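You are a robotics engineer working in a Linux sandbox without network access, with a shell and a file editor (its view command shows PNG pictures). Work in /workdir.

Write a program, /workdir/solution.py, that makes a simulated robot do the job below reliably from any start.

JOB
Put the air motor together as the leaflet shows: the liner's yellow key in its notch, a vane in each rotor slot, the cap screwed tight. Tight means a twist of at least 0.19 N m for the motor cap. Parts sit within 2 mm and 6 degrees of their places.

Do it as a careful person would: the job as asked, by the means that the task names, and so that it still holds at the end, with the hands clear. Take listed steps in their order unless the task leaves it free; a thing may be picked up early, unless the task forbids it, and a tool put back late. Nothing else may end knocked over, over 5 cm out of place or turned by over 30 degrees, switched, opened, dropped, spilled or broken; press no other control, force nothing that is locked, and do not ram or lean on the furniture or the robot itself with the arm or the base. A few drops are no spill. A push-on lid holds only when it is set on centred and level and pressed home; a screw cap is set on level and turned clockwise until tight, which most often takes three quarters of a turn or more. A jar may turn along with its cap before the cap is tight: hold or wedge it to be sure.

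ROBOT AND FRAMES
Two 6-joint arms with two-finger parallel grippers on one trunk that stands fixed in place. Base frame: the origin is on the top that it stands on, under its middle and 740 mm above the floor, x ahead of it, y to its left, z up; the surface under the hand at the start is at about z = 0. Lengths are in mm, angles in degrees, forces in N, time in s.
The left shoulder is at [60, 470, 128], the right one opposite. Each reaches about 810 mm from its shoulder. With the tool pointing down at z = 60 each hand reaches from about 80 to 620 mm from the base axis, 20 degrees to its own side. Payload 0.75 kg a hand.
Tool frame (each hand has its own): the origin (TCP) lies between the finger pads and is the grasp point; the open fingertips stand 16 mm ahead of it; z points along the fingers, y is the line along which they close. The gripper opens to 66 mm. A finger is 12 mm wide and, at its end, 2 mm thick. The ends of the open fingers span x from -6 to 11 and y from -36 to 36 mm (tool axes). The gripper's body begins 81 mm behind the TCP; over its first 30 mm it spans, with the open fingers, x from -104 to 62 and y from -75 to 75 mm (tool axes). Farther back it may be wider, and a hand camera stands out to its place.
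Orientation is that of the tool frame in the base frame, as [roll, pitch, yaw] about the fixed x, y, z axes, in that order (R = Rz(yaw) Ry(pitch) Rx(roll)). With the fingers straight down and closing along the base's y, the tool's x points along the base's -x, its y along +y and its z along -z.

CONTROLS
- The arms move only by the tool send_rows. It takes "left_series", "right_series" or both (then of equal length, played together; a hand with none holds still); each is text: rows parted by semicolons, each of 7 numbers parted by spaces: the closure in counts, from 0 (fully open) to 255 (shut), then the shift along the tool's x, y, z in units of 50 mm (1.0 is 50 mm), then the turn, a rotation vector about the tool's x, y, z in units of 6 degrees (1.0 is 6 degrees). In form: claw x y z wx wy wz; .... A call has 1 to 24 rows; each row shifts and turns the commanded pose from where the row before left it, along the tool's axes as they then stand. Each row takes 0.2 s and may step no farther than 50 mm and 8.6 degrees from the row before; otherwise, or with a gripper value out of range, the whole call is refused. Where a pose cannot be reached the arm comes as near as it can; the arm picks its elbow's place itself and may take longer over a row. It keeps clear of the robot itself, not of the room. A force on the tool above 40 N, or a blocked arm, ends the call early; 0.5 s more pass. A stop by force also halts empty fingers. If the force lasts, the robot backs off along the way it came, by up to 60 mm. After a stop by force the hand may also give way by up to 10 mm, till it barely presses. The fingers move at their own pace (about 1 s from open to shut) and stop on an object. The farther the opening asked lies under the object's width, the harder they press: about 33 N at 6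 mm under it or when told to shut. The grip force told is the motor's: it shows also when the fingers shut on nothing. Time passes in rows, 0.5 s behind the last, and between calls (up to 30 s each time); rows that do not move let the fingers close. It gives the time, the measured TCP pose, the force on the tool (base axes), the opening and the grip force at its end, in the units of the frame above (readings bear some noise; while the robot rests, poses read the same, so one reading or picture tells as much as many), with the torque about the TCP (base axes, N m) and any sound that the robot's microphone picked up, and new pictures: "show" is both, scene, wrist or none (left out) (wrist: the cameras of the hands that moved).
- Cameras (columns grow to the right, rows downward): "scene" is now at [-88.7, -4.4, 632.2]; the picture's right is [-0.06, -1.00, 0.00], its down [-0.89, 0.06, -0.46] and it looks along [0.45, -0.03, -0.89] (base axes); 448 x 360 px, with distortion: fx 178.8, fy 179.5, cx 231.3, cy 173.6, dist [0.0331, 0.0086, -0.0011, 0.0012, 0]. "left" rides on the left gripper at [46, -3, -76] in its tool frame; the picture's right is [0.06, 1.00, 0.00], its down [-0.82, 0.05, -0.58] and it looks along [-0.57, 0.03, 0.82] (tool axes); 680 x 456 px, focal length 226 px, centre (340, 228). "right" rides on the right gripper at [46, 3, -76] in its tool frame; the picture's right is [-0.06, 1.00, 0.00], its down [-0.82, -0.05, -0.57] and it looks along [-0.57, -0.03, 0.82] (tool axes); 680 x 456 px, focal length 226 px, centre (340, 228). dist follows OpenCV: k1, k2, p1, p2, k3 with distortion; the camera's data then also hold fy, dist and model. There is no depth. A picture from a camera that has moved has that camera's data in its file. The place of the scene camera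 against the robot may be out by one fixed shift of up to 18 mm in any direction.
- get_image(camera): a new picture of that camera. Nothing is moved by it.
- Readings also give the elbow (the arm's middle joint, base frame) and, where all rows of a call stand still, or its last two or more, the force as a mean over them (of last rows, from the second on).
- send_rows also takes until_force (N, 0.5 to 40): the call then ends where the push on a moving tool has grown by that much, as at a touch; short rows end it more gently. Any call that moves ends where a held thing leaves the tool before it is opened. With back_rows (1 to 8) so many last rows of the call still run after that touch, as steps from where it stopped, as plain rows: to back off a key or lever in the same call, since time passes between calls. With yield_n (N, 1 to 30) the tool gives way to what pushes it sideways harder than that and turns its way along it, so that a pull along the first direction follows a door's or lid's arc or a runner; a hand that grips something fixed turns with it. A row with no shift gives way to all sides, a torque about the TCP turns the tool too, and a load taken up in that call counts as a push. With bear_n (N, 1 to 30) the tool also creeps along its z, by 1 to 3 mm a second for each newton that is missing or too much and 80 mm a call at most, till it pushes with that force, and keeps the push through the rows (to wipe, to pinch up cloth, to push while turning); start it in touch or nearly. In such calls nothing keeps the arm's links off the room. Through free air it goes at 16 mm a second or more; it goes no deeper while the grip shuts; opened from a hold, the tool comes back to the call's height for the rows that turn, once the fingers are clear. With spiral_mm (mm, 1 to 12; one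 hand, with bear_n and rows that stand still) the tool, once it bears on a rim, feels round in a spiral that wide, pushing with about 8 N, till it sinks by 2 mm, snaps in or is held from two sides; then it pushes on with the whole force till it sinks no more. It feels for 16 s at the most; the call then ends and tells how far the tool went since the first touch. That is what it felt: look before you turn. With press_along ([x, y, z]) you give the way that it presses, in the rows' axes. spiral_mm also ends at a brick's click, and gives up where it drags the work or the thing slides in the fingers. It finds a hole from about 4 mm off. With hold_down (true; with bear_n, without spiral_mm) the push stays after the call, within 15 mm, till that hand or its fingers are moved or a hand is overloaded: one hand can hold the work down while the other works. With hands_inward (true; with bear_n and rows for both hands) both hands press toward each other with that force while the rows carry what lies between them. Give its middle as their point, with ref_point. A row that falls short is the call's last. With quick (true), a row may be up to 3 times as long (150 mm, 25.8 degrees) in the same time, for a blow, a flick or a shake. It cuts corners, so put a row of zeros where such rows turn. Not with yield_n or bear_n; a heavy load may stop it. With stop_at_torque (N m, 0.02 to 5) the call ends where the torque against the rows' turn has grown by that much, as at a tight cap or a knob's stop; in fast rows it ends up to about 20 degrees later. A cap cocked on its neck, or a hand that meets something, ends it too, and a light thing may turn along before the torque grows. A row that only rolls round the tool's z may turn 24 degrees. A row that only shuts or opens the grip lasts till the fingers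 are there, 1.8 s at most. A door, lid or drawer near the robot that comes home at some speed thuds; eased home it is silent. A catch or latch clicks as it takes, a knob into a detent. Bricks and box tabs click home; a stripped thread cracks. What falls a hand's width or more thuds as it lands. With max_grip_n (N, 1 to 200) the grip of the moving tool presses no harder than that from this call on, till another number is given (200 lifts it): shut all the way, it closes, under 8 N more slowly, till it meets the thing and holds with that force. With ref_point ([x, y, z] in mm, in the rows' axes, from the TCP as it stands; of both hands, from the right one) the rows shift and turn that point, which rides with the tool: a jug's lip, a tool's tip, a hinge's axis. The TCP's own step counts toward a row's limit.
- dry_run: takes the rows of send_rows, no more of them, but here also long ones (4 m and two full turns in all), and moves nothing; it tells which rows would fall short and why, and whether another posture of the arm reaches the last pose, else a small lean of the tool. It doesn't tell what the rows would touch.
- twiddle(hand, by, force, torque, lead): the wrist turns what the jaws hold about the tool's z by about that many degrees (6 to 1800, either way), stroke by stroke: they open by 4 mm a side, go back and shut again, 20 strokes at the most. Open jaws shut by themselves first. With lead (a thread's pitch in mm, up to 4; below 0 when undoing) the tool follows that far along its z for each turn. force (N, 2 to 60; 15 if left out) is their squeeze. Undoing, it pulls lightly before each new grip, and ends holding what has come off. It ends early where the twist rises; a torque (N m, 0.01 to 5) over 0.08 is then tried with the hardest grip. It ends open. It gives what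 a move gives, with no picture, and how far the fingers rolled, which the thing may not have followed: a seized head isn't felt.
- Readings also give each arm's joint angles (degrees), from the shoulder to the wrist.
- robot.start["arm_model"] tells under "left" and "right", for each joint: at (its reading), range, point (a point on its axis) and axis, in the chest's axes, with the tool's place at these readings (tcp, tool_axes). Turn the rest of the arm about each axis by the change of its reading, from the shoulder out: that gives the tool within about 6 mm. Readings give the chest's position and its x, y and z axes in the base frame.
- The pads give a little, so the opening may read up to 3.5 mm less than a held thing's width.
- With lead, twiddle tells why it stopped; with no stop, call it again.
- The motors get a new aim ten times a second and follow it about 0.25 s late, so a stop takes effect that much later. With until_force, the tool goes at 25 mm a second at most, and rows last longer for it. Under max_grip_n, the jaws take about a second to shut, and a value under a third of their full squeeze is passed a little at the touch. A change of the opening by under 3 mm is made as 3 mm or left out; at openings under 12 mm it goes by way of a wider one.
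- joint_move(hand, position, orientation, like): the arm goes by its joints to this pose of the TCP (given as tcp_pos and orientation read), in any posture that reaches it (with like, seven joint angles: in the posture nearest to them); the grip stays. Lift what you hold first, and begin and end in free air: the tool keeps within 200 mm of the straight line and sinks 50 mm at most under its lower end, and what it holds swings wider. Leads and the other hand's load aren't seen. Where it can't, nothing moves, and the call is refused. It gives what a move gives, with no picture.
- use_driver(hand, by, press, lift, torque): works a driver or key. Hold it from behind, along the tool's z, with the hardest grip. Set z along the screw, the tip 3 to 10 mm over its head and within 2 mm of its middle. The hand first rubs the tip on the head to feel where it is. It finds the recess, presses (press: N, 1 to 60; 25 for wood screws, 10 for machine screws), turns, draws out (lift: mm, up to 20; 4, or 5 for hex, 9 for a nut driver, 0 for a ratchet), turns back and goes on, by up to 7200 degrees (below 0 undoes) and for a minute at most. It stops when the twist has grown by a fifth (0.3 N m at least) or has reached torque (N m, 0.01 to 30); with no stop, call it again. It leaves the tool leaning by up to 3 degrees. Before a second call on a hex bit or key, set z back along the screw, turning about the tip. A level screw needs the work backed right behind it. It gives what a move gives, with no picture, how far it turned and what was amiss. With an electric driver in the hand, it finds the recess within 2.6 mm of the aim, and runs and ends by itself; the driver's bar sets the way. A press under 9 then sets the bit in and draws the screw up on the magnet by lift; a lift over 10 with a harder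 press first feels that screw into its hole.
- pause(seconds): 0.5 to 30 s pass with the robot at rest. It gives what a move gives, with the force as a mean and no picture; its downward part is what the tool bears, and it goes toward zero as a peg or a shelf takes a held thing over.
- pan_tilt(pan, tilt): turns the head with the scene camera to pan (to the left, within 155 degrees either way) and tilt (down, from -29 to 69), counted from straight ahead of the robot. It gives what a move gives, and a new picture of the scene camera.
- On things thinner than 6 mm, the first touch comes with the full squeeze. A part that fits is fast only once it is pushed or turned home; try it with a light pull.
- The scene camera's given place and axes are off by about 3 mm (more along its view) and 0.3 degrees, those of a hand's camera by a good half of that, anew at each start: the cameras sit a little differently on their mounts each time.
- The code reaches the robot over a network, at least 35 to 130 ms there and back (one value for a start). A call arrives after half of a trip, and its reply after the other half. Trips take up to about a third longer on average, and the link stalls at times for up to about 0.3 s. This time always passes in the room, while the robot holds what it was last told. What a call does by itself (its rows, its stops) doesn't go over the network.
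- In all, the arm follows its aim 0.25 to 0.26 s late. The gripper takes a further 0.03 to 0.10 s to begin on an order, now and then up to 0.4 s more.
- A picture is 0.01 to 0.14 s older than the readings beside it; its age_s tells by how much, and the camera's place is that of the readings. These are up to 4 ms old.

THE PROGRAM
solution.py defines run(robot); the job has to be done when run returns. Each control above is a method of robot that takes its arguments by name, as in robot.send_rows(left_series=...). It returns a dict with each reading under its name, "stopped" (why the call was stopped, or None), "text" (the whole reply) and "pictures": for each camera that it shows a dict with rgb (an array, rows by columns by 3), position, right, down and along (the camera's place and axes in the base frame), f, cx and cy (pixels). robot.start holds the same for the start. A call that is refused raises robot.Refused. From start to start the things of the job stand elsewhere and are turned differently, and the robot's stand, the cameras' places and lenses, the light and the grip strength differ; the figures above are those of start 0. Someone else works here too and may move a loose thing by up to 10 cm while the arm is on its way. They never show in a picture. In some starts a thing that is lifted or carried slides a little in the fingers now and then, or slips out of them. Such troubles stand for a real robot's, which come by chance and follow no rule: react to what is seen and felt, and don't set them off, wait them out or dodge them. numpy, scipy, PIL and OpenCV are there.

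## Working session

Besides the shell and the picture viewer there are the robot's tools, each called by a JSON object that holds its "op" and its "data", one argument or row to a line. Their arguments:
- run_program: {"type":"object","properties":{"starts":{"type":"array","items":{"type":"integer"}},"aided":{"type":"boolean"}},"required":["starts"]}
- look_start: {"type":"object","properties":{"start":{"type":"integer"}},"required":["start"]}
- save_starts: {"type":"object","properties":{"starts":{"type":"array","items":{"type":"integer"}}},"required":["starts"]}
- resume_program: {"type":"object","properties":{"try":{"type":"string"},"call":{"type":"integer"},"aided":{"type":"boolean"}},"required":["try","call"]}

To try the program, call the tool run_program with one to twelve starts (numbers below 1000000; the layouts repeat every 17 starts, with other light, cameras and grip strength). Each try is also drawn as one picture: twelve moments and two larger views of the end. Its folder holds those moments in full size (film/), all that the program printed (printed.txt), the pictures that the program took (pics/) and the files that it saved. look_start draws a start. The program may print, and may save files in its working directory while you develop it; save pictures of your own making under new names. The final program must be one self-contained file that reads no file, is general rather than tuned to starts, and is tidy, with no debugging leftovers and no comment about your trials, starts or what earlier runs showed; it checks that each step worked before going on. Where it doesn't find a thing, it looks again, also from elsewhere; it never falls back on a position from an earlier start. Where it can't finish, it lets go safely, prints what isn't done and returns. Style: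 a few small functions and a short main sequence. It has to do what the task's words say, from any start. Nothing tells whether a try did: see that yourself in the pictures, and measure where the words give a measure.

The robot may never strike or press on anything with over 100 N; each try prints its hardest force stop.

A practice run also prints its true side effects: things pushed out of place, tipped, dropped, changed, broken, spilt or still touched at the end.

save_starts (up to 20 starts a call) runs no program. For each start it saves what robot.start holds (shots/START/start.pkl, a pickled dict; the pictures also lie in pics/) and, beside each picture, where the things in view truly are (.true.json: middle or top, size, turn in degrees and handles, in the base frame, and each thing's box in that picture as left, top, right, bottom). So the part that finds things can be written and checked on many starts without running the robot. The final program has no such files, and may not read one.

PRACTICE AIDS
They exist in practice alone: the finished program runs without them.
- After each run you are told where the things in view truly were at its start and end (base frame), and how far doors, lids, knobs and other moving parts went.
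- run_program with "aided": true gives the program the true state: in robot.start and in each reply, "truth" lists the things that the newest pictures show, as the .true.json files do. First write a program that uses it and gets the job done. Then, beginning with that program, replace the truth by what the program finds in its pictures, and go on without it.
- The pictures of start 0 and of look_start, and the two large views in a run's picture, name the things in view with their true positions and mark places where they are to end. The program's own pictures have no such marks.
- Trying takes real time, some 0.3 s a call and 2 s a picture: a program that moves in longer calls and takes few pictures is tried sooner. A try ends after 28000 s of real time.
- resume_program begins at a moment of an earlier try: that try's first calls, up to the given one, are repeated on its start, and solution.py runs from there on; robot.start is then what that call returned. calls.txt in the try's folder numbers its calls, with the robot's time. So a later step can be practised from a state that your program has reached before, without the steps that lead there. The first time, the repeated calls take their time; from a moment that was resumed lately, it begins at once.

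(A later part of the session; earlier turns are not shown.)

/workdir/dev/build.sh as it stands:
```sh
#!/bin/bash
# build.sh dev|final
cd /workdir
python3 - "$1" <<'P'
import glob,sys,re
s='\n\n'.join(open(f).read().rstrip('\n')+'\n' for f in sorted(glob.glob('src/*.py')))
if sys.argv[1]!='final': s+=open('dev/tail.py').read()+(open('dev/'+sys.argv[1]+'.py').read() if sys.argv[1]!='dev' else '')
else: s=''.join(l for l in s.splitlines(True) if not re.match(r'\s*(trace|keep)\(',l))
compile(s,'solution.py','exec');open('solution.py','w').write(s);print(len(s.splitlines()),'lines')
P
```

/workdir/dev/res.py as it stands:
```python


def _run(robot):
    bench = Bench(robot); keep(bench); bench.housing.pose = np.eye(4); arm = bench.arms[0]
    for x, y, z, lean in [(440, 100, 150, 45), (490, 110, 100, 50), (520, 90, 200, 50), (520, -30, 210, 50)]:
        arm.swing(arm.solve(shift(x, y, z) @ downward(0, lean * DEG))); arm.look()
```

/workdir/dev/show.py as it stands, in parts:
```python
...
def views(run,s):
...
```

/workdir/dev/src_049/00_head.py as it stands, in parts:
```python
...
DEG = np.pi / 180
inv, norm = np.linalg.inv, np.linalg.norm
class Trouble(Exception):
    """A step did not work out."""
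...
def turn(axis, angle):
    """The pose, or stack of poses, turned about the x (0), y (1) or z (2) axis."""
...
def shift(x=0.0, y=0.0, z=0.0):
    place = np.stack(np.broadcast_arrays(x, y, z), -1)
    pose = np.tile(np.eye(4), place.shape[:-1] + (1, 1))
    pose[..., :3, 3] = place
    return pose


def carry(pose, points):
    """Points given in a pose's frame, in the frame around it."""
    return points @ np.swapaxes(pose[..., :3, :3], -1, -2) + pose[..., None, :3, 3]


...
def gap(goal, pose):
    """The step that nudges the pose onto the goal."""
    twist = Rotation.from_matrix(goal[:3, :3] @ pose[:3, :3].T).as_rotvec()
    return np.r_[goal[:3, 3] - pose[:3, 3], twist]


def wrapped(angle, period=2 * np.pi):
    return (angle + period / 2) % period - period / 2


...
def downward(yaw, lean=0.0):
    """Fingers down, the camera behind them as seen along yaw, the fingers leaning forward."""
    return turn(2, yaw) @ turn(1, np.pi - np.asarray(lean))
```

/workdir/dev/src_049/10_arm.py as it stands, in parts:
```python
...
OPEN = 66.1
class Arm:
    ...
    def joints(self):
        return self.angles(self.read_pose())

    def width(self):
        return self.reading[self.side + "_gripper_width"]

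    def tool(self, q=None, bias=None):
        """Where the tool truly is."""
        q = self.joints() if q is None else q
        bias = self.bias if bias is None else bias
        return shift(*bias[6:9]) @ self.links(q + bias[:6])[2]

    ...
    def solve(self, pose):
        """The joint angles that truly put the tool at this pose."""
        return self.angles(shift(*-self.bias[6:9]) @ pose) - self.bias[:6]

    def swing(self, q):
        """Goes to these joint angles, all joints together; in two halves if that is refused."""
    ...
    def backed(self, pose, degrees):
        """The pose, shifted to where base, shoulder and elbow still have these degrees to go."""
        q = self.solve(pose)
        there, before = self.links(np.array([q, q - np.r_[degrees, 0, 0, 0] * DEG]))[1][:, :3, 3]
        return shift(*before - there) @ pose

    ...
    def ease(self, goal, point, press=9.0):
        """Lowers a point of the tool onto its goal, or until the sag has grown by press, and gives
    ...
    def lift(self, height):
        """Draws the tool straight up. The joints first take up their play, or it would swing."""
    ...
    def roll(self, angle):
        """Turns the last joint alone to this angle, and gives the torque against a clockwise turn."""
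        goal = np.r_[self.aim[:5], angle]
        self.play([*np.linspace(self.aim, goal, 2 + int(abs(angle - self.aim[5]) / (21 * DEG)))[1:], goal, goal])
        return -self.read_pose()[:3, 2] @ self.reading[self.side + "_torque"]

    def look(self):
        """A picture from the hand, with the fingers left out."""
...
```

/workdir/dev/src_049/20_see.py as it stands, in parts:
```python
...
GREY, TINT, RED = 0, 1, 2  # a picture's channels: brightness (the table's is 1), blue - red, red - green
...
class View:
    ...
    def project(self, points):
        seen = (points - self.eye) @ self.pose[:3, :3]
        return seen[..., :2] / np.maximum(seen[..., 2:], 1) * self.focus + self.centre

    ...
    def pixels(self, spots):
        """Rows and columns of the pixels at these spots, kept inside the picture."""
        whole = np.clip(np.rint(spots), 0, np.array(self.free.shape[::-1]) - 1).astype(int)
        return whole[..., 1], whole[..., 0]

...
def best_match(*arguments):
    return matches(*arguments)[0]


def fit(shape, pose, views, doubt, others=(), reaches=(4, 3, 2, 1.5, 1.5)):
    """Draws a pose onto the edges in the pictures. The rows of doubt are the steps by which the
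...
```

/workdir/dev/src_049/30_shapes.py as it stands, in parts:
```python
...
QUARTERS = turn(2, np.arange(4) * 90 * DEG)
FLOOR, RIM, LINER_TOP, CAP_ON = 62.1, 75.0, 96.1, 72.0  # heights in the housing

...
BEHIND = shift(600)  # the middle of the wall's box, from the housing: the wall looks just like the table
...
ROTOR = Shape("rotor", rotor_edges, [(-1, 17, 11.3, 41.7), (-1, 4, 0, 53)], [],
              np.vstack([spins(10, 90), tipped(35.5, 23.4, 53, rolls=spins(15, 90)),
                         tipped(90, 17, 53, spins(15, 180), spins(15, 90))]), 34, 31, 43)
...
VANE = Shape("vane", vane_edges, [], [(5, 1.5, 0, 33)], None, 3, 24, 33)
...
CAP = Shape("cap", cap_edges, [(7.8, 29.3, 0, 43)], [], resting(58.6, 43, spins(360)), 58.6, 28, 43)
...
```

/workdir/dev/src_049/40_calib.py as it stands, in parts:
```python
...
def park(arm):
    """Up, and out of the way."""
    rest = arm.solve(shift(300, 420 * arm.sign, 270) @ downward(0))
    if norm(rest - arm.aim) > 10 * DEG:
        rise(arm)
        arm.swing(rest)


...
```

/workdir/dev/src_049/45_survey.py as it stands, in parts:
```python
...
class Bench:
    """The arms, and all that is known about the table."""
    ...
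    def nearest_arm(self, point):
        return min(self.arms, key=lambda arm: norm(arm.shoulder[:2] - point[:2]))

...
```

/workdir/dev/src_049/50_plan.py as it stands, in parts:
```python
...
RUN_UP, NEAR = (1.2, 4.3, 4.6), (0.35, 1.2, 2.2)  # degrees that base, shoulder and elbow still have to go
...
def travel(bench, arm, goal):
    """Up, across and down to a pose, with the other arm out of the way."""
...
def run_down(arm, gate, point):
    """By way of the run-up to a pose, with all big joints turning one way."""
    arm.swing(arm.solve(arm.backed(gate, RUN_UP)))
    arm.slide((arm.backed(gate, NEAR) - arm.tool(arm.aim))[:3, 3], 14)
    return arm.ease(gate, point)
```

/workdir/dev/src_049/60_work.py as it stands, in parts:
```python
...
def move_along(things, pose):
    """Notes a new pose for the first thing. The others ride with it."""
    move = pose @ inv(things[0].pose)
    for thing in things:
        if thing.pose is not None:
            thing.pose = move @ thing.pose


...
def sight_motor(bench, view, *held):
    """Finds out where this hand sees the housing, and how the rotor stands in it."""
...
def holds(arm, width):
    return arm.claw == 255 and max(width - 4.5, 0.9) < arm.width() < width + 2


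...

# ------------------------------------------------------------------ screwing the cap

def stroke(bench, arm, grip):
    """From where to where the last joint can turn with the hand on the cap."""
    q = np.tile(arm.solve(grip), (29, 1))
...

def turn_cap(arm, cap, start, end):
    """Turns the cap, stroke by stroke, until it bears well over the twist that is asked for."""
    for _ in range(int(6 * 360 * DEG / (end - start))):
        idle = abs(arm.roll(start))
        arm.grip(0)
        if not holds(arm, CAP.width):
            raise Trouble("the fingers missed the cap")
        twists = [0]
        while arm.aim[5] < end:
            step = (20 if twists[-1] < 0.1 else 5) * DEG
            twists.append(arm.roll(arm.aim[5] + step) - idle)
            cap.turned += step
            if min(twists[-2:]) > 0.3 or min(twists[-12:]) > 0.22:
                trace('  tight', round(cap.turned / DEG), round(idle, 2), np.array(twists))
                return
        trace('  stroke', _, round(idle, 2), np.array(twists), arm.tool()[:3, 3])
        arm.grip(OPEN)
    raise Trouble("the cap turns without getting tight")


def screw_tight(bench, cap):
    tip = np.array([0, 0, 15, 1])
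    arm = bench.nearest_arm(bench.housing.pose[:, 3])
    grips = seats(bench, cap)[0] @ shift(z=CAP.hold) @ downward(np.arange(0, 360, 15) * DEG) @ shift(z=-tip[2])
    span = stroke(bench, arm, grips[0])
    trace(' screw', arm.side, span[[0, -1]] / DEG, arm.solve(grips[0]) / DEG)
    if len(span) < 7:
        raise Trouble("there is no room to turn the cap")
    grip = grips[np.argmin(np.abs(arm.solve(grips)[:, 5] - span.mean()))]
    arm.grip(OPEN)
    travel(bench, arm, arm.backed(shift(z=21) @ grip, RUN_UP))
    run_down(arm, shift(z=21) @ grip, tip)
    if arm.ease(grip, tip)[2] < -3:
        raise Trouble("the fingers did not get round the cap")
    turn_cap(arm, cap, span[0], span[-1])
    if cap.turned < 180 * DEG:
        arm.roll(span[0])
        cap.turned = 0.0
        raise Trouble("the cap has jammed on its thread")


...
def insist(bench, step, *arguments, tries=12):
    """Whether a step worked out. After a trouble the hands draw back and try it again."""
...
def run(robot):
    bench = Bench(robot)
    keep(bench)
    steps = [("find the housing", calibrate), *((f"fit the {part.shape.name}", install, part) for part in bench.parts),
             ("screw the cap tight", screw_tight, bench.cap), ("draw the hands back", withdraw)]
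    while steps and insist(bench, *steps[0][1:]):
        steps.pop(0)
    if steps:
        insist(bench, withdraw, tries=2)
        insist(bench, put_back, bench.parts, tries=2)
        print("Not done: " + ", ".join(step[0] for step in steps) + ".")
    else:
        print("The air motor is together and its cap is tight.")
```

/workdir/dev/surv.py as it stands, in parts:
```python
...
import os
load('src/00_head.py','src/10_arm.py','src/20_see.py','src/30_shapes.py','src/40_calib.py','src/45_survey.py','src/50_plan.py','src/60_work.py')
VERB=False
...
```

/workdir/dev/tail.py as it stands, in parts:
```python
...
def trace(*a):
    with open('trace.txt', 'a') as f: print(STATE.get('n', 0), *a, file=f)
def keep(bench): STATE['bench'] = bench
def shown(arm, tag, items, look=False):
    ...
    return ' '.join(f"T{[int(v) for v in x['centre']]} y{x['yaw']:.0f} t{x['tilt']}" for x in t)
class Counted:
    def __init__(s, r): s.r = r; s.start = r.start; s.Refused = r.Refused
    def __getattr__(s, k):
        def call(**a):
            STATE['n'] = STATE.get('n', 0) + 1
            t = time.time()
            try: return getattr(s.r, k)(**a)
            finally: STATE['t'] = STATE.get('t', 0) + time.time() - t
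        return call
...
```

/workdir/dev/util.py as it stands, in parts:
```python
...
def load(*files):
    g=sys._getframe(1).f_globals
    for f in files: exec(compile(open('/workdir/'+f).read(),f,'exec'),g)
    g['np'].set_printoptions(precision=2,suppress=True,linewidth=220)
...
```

{"op": "run_program", "data": {
  "starts": [0],
  "aided": true
}}

```text
start 0: the program crashed; ended at 7 s after 6 calls; force stops 0; side effects: none; picture: runs/051_start0/film.png
truly, at the start (base frame, mm): slotted rotor middle [211.0, 37.0, 27.0], turned -149.0 degrees; rotor vane middle [266.0, 253.0, 21.0], turned -17.0 degrees; rotor vane middle [256.0, 219.0, 21.0], turned -17.0 degrees; rotor vane middle [246.0, 184.0, 21.0], turned -17.0 degrees; rotor vane middle [235.0, 150.0, 21.0], turned -17.0 degrees; cylinder liner middle [414.0, -102.0, 17.0], turned 23.0 degrees; brass end plate middle [405.0, -232.0, 5.0], turned 168.0 degrees; motor cap middle [252.0, -175.0, 22.0], turned 152.0 degrees; vane block middle [261.0, 234.0, 8.0], turned -107.0 degrees; leaflet middle [602.0, -15.0, 133.0], turned -88.0 degrees
truly, at the end (base frame, mm): slotted rotor middle [211.0, 37.0, 27.0], turned -149.0 degrees; cylinder liner middle [414.0, -102.0, 17.0], turned 23.0 degrees; brass end plate middle [405.0, -232.0, 5.0], turned 168.0 degrees; motor cap middle [252.0, -175.0, 22.0], turned 152.0 degrees; leaflet middle [602.0, -15.0, 133.0], turned -88.0 degrees; vane block middle [261.0, 234.0, 8.0], turned -107.0 degrees; notebook middle [675.0, 430.0, 7.0], turned -84.0 degrees
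Traceback (most recent call last):
  File "solution.py", line 1506, in run
    try: _run(Counted(robot))
         ~~~~^^^^^^^^^^^^^^^^
  File "solution.py", line 1516, in _run
    arm.swing(arm.solve(shift(x, y, z) @ downward(0, lean * DEG))); arm.look()
    ~~~~~~~~~^^^^^^^^^^^^^^^^^^^^^^^^^^^^^^^^^^^^^^^^^^^^^^^^^^^^^
  File "solution.py", line 156, in swing
    pose = self.links(self.reachable(q))[2]
                      ~~~~~~~~~~~~~~^^^
  File "solution.py", line 178, in reachable
    raise Trouble(f"the {self.side} arm can't reach that far")
<run_path>.Trouble: the left arm can't reach that far
```

```bash
cd /workdir; python3 - <<'P'
import cv2,numpy as np,glob
fs=sorted(glob.glob('/workdir/runs/051_start0/pics/*left.png'))[1:];print(fs)
ims=[cv2.imread(f)[::-1,::-1] for f in fs]
cv2.imwrite('/workdir/view/a.png',np.vstack([np.hstack(ims[:2]),np.hstack(ims[2:4])]))
P
```

```text
['/workdir/runs/051_start0/pics/002_left.png', '/workdir/runs/051_start0/pics/004_left.png', '/workdir/runs/051_start0/pics/007_left.png']Traceback (most recent call last):
  File "<stdin>", line 4, in <module>
    return _nx.concatenate(arrs, 0, dtype=dtype, casting=casting)
           ~~~~~~~~~~~~~~~^^^^^^^^^^^^^^^^^^^^^^^^^^^^^^^^^^^^^^^
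ValueError: all the input array dimensions except for the concatenation axis must match exactly, but along dimension 1, the array at index 0 has size 1360 and the array at index 1 has size 680
```

View /workdir/view/a.png

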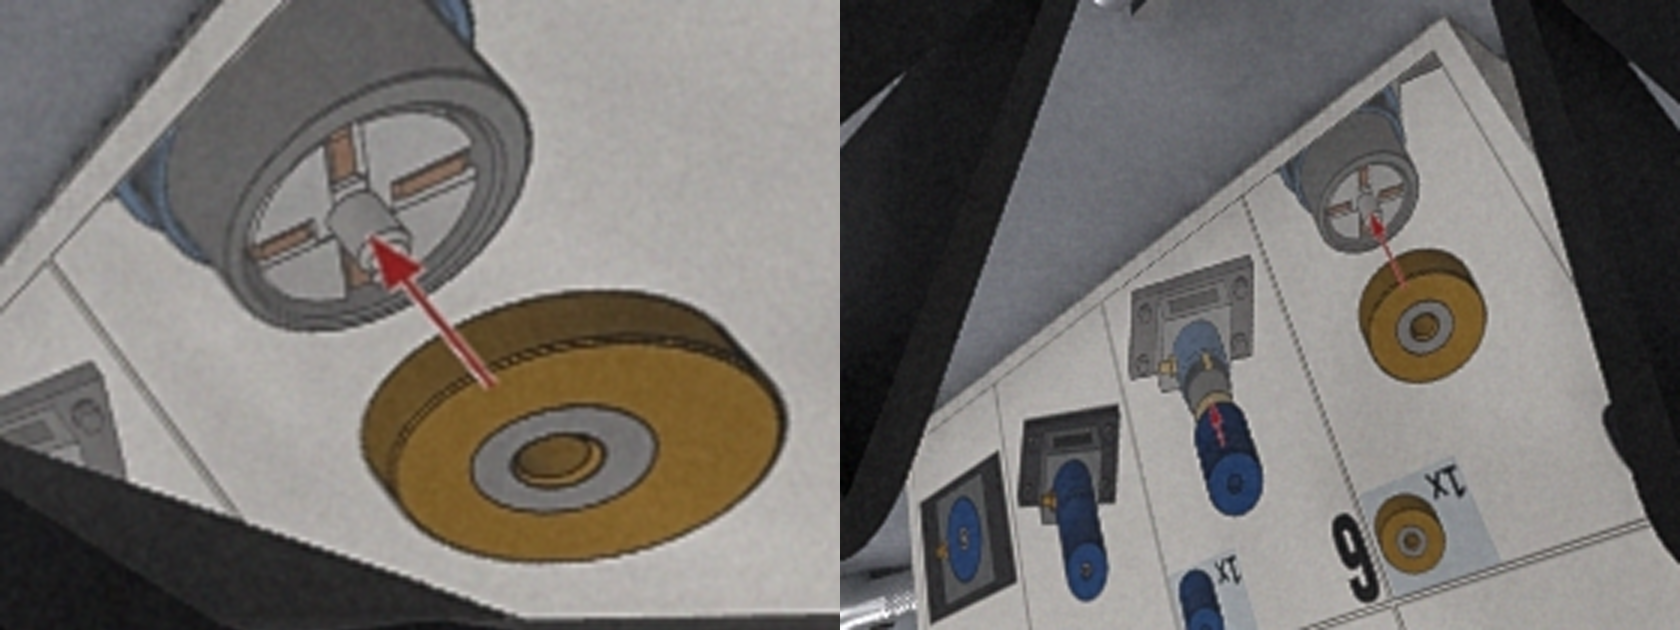

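```bash
cd /workdir; dev/build.sh final; python3 - <<'P'
import cv2,numpy as np,glob
fs=sorted(glob.glob('/workdir/runs/051_start0/pics/*left.png'))[1:]
ims=[cv2.imread(f)[::-1,::-1] for f in fs]
cv2.imwrite('/workdir/view/a.png',np.hstack([i[100:,100:580] for i in ims]))
P
```

```text
1443 lines
```

View /workdir/view/a.png

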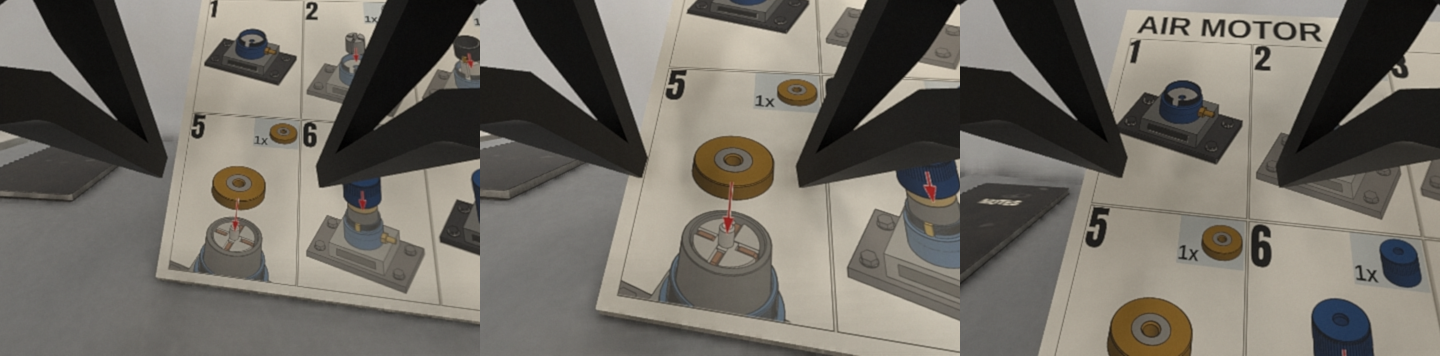

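```bash
cd /workdir; python3 - <<'P'
import cv2,numpy as np
im=cv2.imread('/workdir/runs/051_start0/pics/004_left.png')[::-1,::-1]
c=im[300:400,286:406]
cv2.imwrite('/workdir/view/a.png',(255*(cv2.resize(c,None,fx=8,fy=8,interpolation=cv2.INTER_CUBIC)/190.).clip(0,1)).astype(np.uint8))
P
```

```text
(no output)
```

View /workdir/view/a.png

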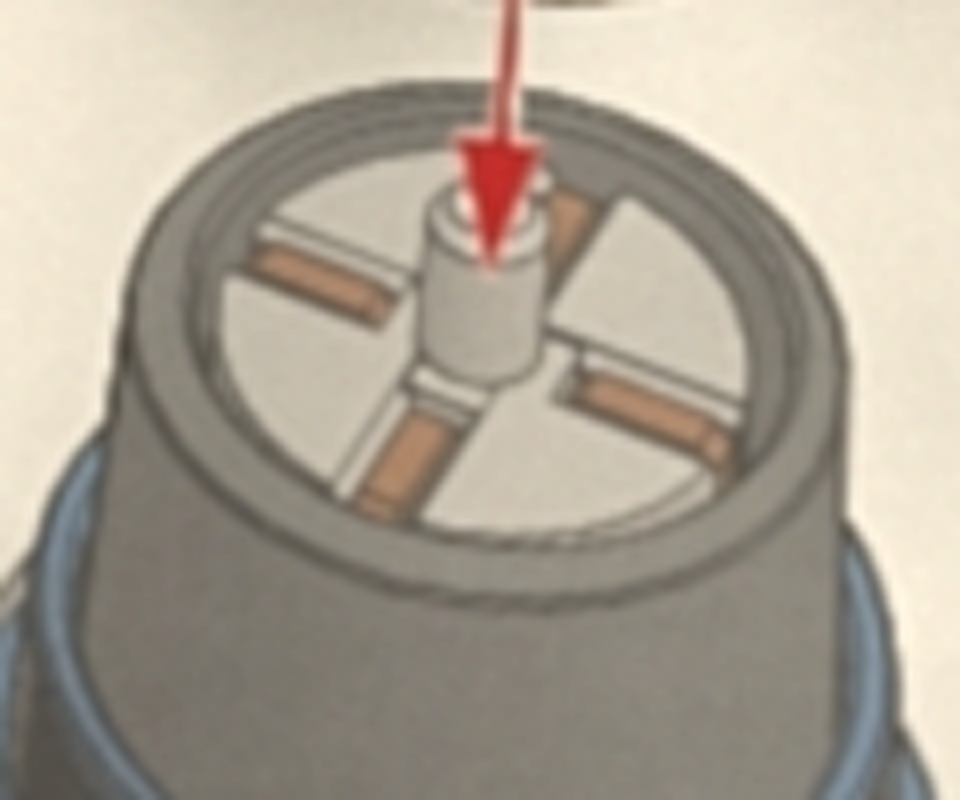

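```bash
cd /workdir
cat > dev/vmeas.py <<'P'
from show import *
import re
def by_fit(v,rotor,k,others):
    seat=rotor@QUARTERS[k]@shift(12.5,0,9.8)
    g=best_match(VANE,[seat],np.outer(np.arange(-2,4,.25),seat[:3,0]),[v],0.8,others)
    s=fit(VANE,g[1],[v],np.diag([2,.2,0,0,0,0])@np.kron(np.eye(2),seat[:3,:3].T),others,(2,1.5,1.5))
    return (inv(rotor@QUARTERS[k])@s.pose)[0,3],s.share
def by_inner(v,rotor,k,others):
    P=rotor@QUARTERS[k];r=np.arange(4,23,.1);pts=carry(P,np.column_stack([r,0*r,0*r+42.4]))
    red=cv2.remap(v.image,np.float32(v.project(pts))[None],None,cv2.INTER_LINEAR)[0];red=red[:,RED]/(red[:,GREY]+.25)
    on=r[red>.5*np.percentile(red,85)];e=carry(inv(P),v.eye[None])[0]
    return on.min(),on.max(),(e[0]-12)/(e[2]-42),v.free[v.pixels(v.project(pts))].min()
if __name__=='__main__':
  R=[]
  for d in sorted(glob.glob('runs/0[45][0-9]_start*/log.pkl')):
    run,s=d[5:8],d.split('start')[1].split('/')[0]
    if not re.match(sys.argv[1],run): continue
    H,V=views(run,s);c=np.round((H[:2,3]-[45,0])/50)*50+[45,0]
    for v in V:
        if v.name=='done' and v.items[0][0] is VANE:
            rotor=[p for sh,p in v.things if sh is ROTOR][0];others=[t for t in v.things if t[0] is not VANE]
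            for x in v.truth:
                if x['name']=='rotor vane' and x['centre'][2]>70:
                    u=np.array(x['centre'][:2])-c;k=int(round((np.arctan2(u[1],u[0])-np.arctan2(rotor[1,0],rotor[0,0]))/(np.pi/2)))%4
                    R.append((norm(u),*by_fit(v,rotor,k,others),*by_inner(v,rotor,k,others)))
  R=np.array(R);R=R[R[:,-1]>0];np.save('/tmp/vm.npy',R);print(len(R))
  for nm,sel in (('facing',R[:,5]>.12),('side',abs(R[:,5])<=.12),('away',R[:,5]<-.12)):
    Q=R[sel];f=lambda e:f'{np.median(e):.2f} [{np.percentile(e,2):.2f} {np.percentile(e,16):.2f} {np.percentile(e,84):.2f} {np.percentile(e,98):.2f}]'
    print(nm,len(Q),'fit',f(Q[:,1]-Q[:,0]),'inner',f(Q[:,3]-Q[:,0]),'outer',f(Q[:,4]-Q[:,0]))
P
python3 dev/vmeas.py '04[0-7]'
```

```text
Traceback (most recent call last):
  File "/workdir/dev/vmeas.py", line 18, in <module>
    H,V=views(run,s);c=np.round((H[:2,3]-[45,0])/50)*50+[45,0]
        ~~~~~^^^^^^^
  File "/workdir/dev/show.py", line 8, in views
    A=arms[side]=Arm(Fake(start),side);A.bias=cal[k][0];A.mount=cal[k][1]
                 ~~~^^^^^^^^^^^^^^^^^^
  File "src/10_arm.py", line 17, in __init__
    self.white = np.median(robot.start["pictures"][side]["rgb"][:150], (0, 1))
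                           ~~~~~~~~~~~~~~~~~~~~~~~^^^^^^
KeyError: 'left'
```

```bash
cd /workdir; rm -f runs/046_start243/log.pkl runs/048_start259/log.pkl runs/050_start214/log.pkl runs/051_start0/log.pkl; python3 dev/vmeas.py '04[0-7]'
```

```text
380
facing 129 fit -0.05 [-2.45 -1.64 0.59 1.13] inner -5.53 [-7.01 -6.24 -4.83 -4.38] outer 5.66 [4.74 5.08 6.21 6.80]
side 117 fit 0.05 [-1.08 -0.54 0.54 0.89] inner -5.27 [-6.41 -5.90 -4.70 -4.20] outer 5.48 [4.55 5.02 5.99 6.47]
away 134 fit -0.23 [-1.37 -0.73 0.20 0.90] inner -4.39 [-6.42 -5.52 -2.14 -0.25] outer 5.60 [4.51 5.12 6.06 6.58]
```

```bash
cd /workdir; python3 - <<'P'
def sub(f,a,b):
    s=open(f).read();assert s.count(a)==1,(f,a);open(f,'w').write(s.replace(a,b))
f='src/60_work.py'
sub(f,'''# ------------------------------------------------------------------ screwing the cap

def stroke(bench, arm, grip):
    """From where to where the last joint can turn with the hand on the cap."""''','''# ------------------------------------------------------------------ turning the rotor and the cap

def stroke(bench, arm, grip):
    """The angles through which the last joint can turn with the hand at this pose on the motor."""''')
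s=open(f).read();a=s.index('def screw_tight(');b=s.index('    turn_cap(arm, cap, span[0], span[-1])')
s=s[:a]+'''def screw_tight(bench, cap):
    arm, start, end = straddle(bench, cap, CAP.hold)
'''+s[b:];open(f,'w').write(s)
sub(f,'turn_cap(arm, cap, span[0], span[-1])','turn_cap(arm, cap, start, end)')
sub(f,'arm.roll(span[0])','arm.roll(start)')
sub(f,'''def turn_cap(arm, cap, start, end):''','''def straddle(bench, thing, height):
    """Lowers open fingers round a fitted part, along its axis. Gives the arm and the ends of its stroke."""
    arm, tip = bench.nearest_arm(bench.housing.pose[:, 3]), np.array([0, 0, 15, 1])
    grips = downward(np.arange(0, 360, 15) * DEG) @ shift(z=-height - tip[2])
    span = stroke(bench, arm, thing.pose @ grips[0])
    trace(' straddle', arm.side, span[[0, -1]] / DEG, arm.solve(thing.pose @ grips[0]) / DEG)
    if len(span) < 7:
        raise Trouble(f"there is no room to turn the {thing.shape.name}")
    grip = grips[np.argmin(np.abs(arm.solve(thing.pose @ grips)[:, 5] - span.mean()))]
    arm.grip(OPEN)
    travel(bench, arm, arm.backed(shift(z=21) @ thing.pose @ grip, RUN_UP))
    sight_motor(bench, arm.look())
    run_down(arm, shift(z=21) @ thing.pose @ grip, tip)
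    if arm.ease(thing.pose @ grip, tip)[2] < -3:
        raise Trouble(f"the fingers did not get round the {thing.shape.name}")
    return arm, span[0], span[-1]


def askew(bench):
    """By what angle the rotor's slots stand off square to the housing."""
    pose = inv(bench.housing.pose) @ bench.rotor.pose
    return wrapped(np.arctan2(pose[1, 0], pose[0, 0]), 90 * DEG)


def vane_end(view, slot):
    """How far from the rotor's axis the brown of the vane in a slot reaches."""
    radii = np.arange(8, 23, 0.1)
    spots = view.project((slot @ shift(radii, 0, 42.4))[:, :3, 3])
    colours = cv2.remap(view.image, np.float32(spots)[None], None, cv2.INTER_LINEAR)[0]
    brown = colours[:, RED] / (colours[:, GREY] + 0.25)
    return radii[brown >= min(0.5 * np.percentile(brown, 80), brown.max())].max()


def turn_rotor(bench, rotor):
    """Turns the rotor by its shaft until the liner's narrow side has pushed each vane home, and leaves it square."""
    arm, start, end = straddle(bench, rotor, SHAFT_HOLD)
    trace('  before', askew(bench) / DEG, shown(arm, 'before', [], look=True))
    angle = 270 * DEG + askew(bench) % (90 * DEG)
    strokes = int(np.ceil(angle / (end - start - 10 * DEG)))
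    for _ in range(strokes):
        arm.roll(start)
        arm.roll(start + 10 * DEG)  # takes up the joint's play
        arm.grip(0)
        trace('  shaft', arm.width(), gap(arm.tool() @ shift(z=15), rotor.pose)[:3])
        if not holds(arm, SHAFT):
            raise Trouble("the fingers missed the rotor's shaft")
        twist = arm.roll(arm.aim[5] + angle / strokes)
        trace('  turned', twist, gap(arm.tool() @ shift(z=15), rotor.pose)[:3], arm.reading[arm.side + '_force'])
        arm.grip(OPEN)
        move_along([rotor, *bench.vanes], rotor.pose @ turn(2, -angle / strokes))
    arm.lift(30)
    view = arm.look()
    sight_motor(bench, view)
    ends = [vane_end(view, slot) for slot in rotor.pose @ QUARTERS]
    trace(' vane ends', np.array(ends), 'askew', round(askew(bench) / DEG, 1), shown(arm, 'spun', [(ROTOR, rotor.pose)]), inner_truth(arm))
    if abs(askew(bench)) > 4 * DEG or max(ends) > 19.6:
        raise Trouble("the vanes are not all home")
    park(arm)


def turn_cap(arm, cap, start, end):''')
sub('src/30_shapes.py','''FLOOR, RIM, LINER_TOP''','''SHAFT, SHAFT_HOLD = 7.9, 47.5  # the width of the rotor's shaft, and the height on the rotor at which it is held
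FLOOR, RIM, LINER_TOP''')
sub(f,'''    steps = [("find the housing", calibrate), *((f"fit the {part.shape.name}", install, part) for part in bench.parts),
             ("screw the cap tight", screw_tight, bench.cap), ("draw the hands back", withdraw)]
''','''    *core, plate, cap = ((f"fit the {part.shape.name}", install, part) for part in bench.parts)
    steps = [("find the housing", calibrate), *core, ("turn the vanes home", turn_rotor, bench.rotor), plate, cap,
             ("screw the cap tight", screw_tight, bench.cap), ("draw the hands back", withdraw)]
''')
s=open('dev/tail.py').read()
s=s.replace('class Counted:','''def inner_truth(arm):
    t = arm.reading.get('truth', []); H = STATE['bench'].housing.pose; c = np.round((H[:2, 3] - [45, 0]) / 50) * 50 + [45, 0]
    return 'true r', np.array([norm(x['centre'][:2] - c) for x in t if x['name'] == 'rotor vane']), [(int(x['centre'][0] - c[0]), int(x['centre'][1] - c[1]), int(x['centre'][2])) for x in t if x['name'] in ('cylinder liner', 'slotted rotor')]
class Counted:''');open('dev/tail.py','w').write(s)
P
cat > dev/res.tpl <<'P'


# ---- resume from a logged state (development only)
def _run(robot):
    start, log, H, cal = pickle.load(open('/workdir/runs/@RUN@/log.pkl', 'rb'))
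    now = robot.start; robot.start = start
    bench = Bench(robot); keep(bench)
    for A, c in zip(bench.arms, cal):
        A.bias, A.mount = c; A.reading = now; A.aim = A.joints()
    e = [e for e in log if e[5] == @N@][-1]; vanes = list(bench.vanes); bench.wall.pose = H @ BEHIND
    for k, p in e[4]:
        t = vanes.pop(0) if k == 'vane' else {t.shape.name: t for t in (bench.mast, bench.wall, bench.housing, bench.block, *bench.parts)}[k]; t.pose = p
    bench.fitted = bench.parts[:6]; arm = bench.arms[e[0] == 'right']; arm.claw = 0
    arm.swing(arm.aim); arm.grip(OPEN); view = arm.look(); sight_motor(bench, view)
    print('before', np.array([vane_end(view, slot) for slot in bench.rotor.pose @ QUARTERS]), inner_truth(arm))
    park(arm)
    for k in range(2):
        print(insist(bench, turn_rotor, bench.rotor, tries=1))
P
sed 's/@RUN@/041_start223/;s/@N@/611/' dev/res.tpl > dev/res.py; dev/build.sh res
```

```text
1581 lines
```

{"op": "resume_program", "data": {
  "try": "041_start223",
  "call": 611,
  "aided": true
}}

```text
start 223: the program ran to its end; ended at 807 s after 69 calls; force stops 0; side effects: motor liner is still touched; picture: runs/052_start223/film.png
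truly, at the start (base frame, mm): slotted rotor middle [443.0, -28.0, 27.0], turned -49.0 degrees; rotor vane middle [391.0, 138.0, 21.0], turned 29.0 degrees; rotor vane middle [409.0, 107.0, 21.0], turned 29.0 degrees; rotor vane middle [426.0, 75.0, 21.0], turned 29.0 degrees; rotor vane middle [444.0, 44.0, 21.0], turned 29.0 degrees; cylinder liner middle [172.0, -275.0, 17.0], turned 147.0 degrees; brass end plate middle [372.0, -284.0, 5.0], turned -154.0 degrees; motor cap middle [271.0, -120.0, 22.0], turned -136.0 degrees; vane block middle [401.0, 121.0, 8.0], turned -61.0 degrees; leaflet middle [635.0, -113.0, 133.0], turned -89.0 degrees
truly, at the end (base frame, mm): slotted rotor middle [295.0, 0.0, 79.0], turned -114.0 degrees; rotor vane middle [308.0, -6.0, 79.0], turned 161.0 degrees; rotor vane middle [300.0, 13.0, 79.0], turned -108.0 degrees; rotor vane middle [290.0, -12.0, 79.0], turned -109.0 degrees; rotor vane middle [284.0, 5.0, 79.0], turned 160.0 degrees; cylinder liner middle [294.0, 0.0, 79.0], turned -87.0 degrees; brass end plate middle [372.0, -284.0, 5.0], turned -154.0 degrees; motor cap middle [271.0, -120.0, 22.0], turned -136.0 degrees; vane block middle [402.0, 121.0, 8.0], turned -61.0 degrees; leaflet middle [635.0, -113.0, 133.0], turned -89.0 degrees; torch middle [665.0, -470.0, 22.0], turned -105.0 degrees
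before [17.8 17.4 18.3 19.8] ('true r', array([12.53, 12.08, 15.23, 13.  ]), [(0, 0, 79), (-1, 0, 79)])
Trouble: the vanes are not all home.
False
Trouble: the fingers missed the rotor's shaft.
False
```

```bash
cd /workdir; grep -v -E "ease|other|slack" runs/052_start223/trace.txt | cut -c1-200 | head -50
```

```text
3   housing 0.84 [-0.07  0.05  0.05  0.   -0.01  0.06]
3   rotor 0.59 [ 0.18  0.07 -0.03  0.   -0.01  1.22]
5  straddle left [-140.  140.] [ -63.33   36.62   56.77    0.84   87.17 -133.27]
9   housing 0.87 [ 0.14 -0.23  0.1  -0.    0.    0.03]
9   rotor 0.69 [ 0.03  0.28  0.01 -0.   -0.01 -2.2 ]
23   before -24.47775597465136 
26   shaft 7.4 [ 1.35  1.15 43.81]
27   turned 0.07816373683481531 [-0.55 -1.36 43.43] [3.1, -8.0, 7.8]
31   shaft 7.4 [ 1.46  0.49 43.52]
32   turned 0.023439613675248095 [-0.45 -0.96 43.23] [-0.4, -0.1, 2.3]
41    lift [ 1.24  0.54 33.31 -0.15 -0.28  0.01]
42   housing 0.84 [ 0.04 -0.01 -0.38 -0.01  0.    0.  ]
42   rotor 0.68 [-0.18 -0.01  0.06 -0.01  0.   20.04]
42  vane ends [17.5 16.7 19.1 19.7] askew 20.0 T[295, 0, 79] y20 t0 ('true r', array([11.7 , 11.7 , 13.93, 13.93]), [(0, 0, 79), (-1, 0, 79)])
42 TROUBLE the vanes are not all home
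42  straddle left [-140.  140.] [ -63.32   36.61   56.84    0.84   87.11 -175.62]
47   housing 0.86 [-0.05  0.18  0.06 -0.    0.    0.02]
47   rotor 0.68 [-0.06 -0.04  0.04  0.   -0.   -0.04]
61   before 19.995377825712545 
64   shaft 7.4 [ 1.42  0.61 44.23]
65   turned 0.06864954211940105 [ 0.5  -0.89 44.15] [1.3, -6.2, 6.0]
69   shaft 45.4 [ 0.48  0.94 41.92]
69 TROUBLE the fingers missed the rotor's shaft
69 end 52 robot 51
```

```bash
cd /workdir; sed -n 7,22p runs/052_start223/trace.txt | cut -c1-150; python3 - <<'P'
import cv2,numpy as np,glob
fs=sorted(glob.glob('/workdir/runs/052_start223/pics/*left.png'));print(fs)
ims=[cv2.resize(cv2.imread(f)[20:260,190:490],None,fx=1.5,fy=1.5,interpolation=cv2.INTER_CUBIC) for f in fs[-5:-2]]
cv2.imwrite('/workdir/view/a.png',np.hstack(ims))
P
grep -h "stroke [0-2]" runs/047_start255/trace.txt | cut -c1-170; grep -B1 -m1 "stroke 0" runs/047_start255/trace.txt | cut -c1-100 | head -1
```

```text
12    ease [  5.21  -1.92 -16.36] push -0.3 [2.0, -4.1, 5.3]
13    ease [  3.89  -2.41 -11.56] push -0.6 [2.0, -3.4, 4.8]
14    ease [ 2.69 -1.34 -7.45] push -0.2 [1.1, -2.9, 4.0]
15    ease [ 1.16 -0.52 -2.94] push -0.2 [1.2, -3.5, 4.9]
16    ease [ 0.82 -0.52  0.88] push -2.1 [-3.4, 3.5, 0.8]
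16    ease [  0.82  -0.52 -20.12] push 0.0 [-3.4, 3.5, 0.8]
17    ease [  0.15   0.25 -17.23] push 1.6 [0.7, -3.7, 4.7]
18    ease [ -0.26   0.47 -11.93] push 0.8 [1.6, -4.0, 5.1]
19    ease [-0.46 -0.14 -7.52] push 0.9 [1.8, -4.5, 4.3]
20    ease [-0.57 -0.02 -2.82] push 0.7 [2.9, -4.2, 4.8]
21    ease [-0.48  0.31 -1.92] push 1.7 [0.7, -3.5, 4.6]
22    ease [-0.37 -0.11  0.38] push 0.8 [1.9, -4.5, 4.0]
23   before -24.47775597465136 
26   shaft 7.4 [ 1.35  1.15 43.81]
27   turned 0.07816373683481531 [-0.55 -1.36 43.43] [3.1, -8.0, 7.8]
31   shaft 7.4 [ 1.46  0.49 43.52]
['/workdir/runs/052_start223/pics/661_left.png', '/workdir/runs/052_start223/pics/665_left.png', '/workdir/runs/052_start223/pics/671_left.png', '/workdir/runs/052_start223/pics/685_left.png', '/workdir/runs/052_start223/pics/705_left.png', '/workdir/runs/052_start223/pics/710_left.png', '/workdir/runs/052_start223/pics/724_left.png']
969   stroke 0 0.02 [0.   0.03 0.05 0.04 0.05 0.06 0.06 0.08 0.03 0.1  0.06 0.04 0.03 0.04 0.03 0.06] [342.54 -52.51 110.05]
986   stroke 1 0.0 [0.   0.04 0.03 0.05 0.05 0.09 0.07 0.04 0.07 0.06 0.1  0.05 0.07 0.04 0.07] [342.52 -52.42 108.15]
1003   stroke 2 0.0 [0.   0.06 0.07 0.07 0.06 0.05 0.09 0.05 0.09 0.08 0.04 0.08 0.06 0.09 0.08] [342.82 -53.15 106.53]
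952    ease [ 0.86 -0.13  0.3 ] push -0.9 [-2.7, -4.6, 0.3]
```

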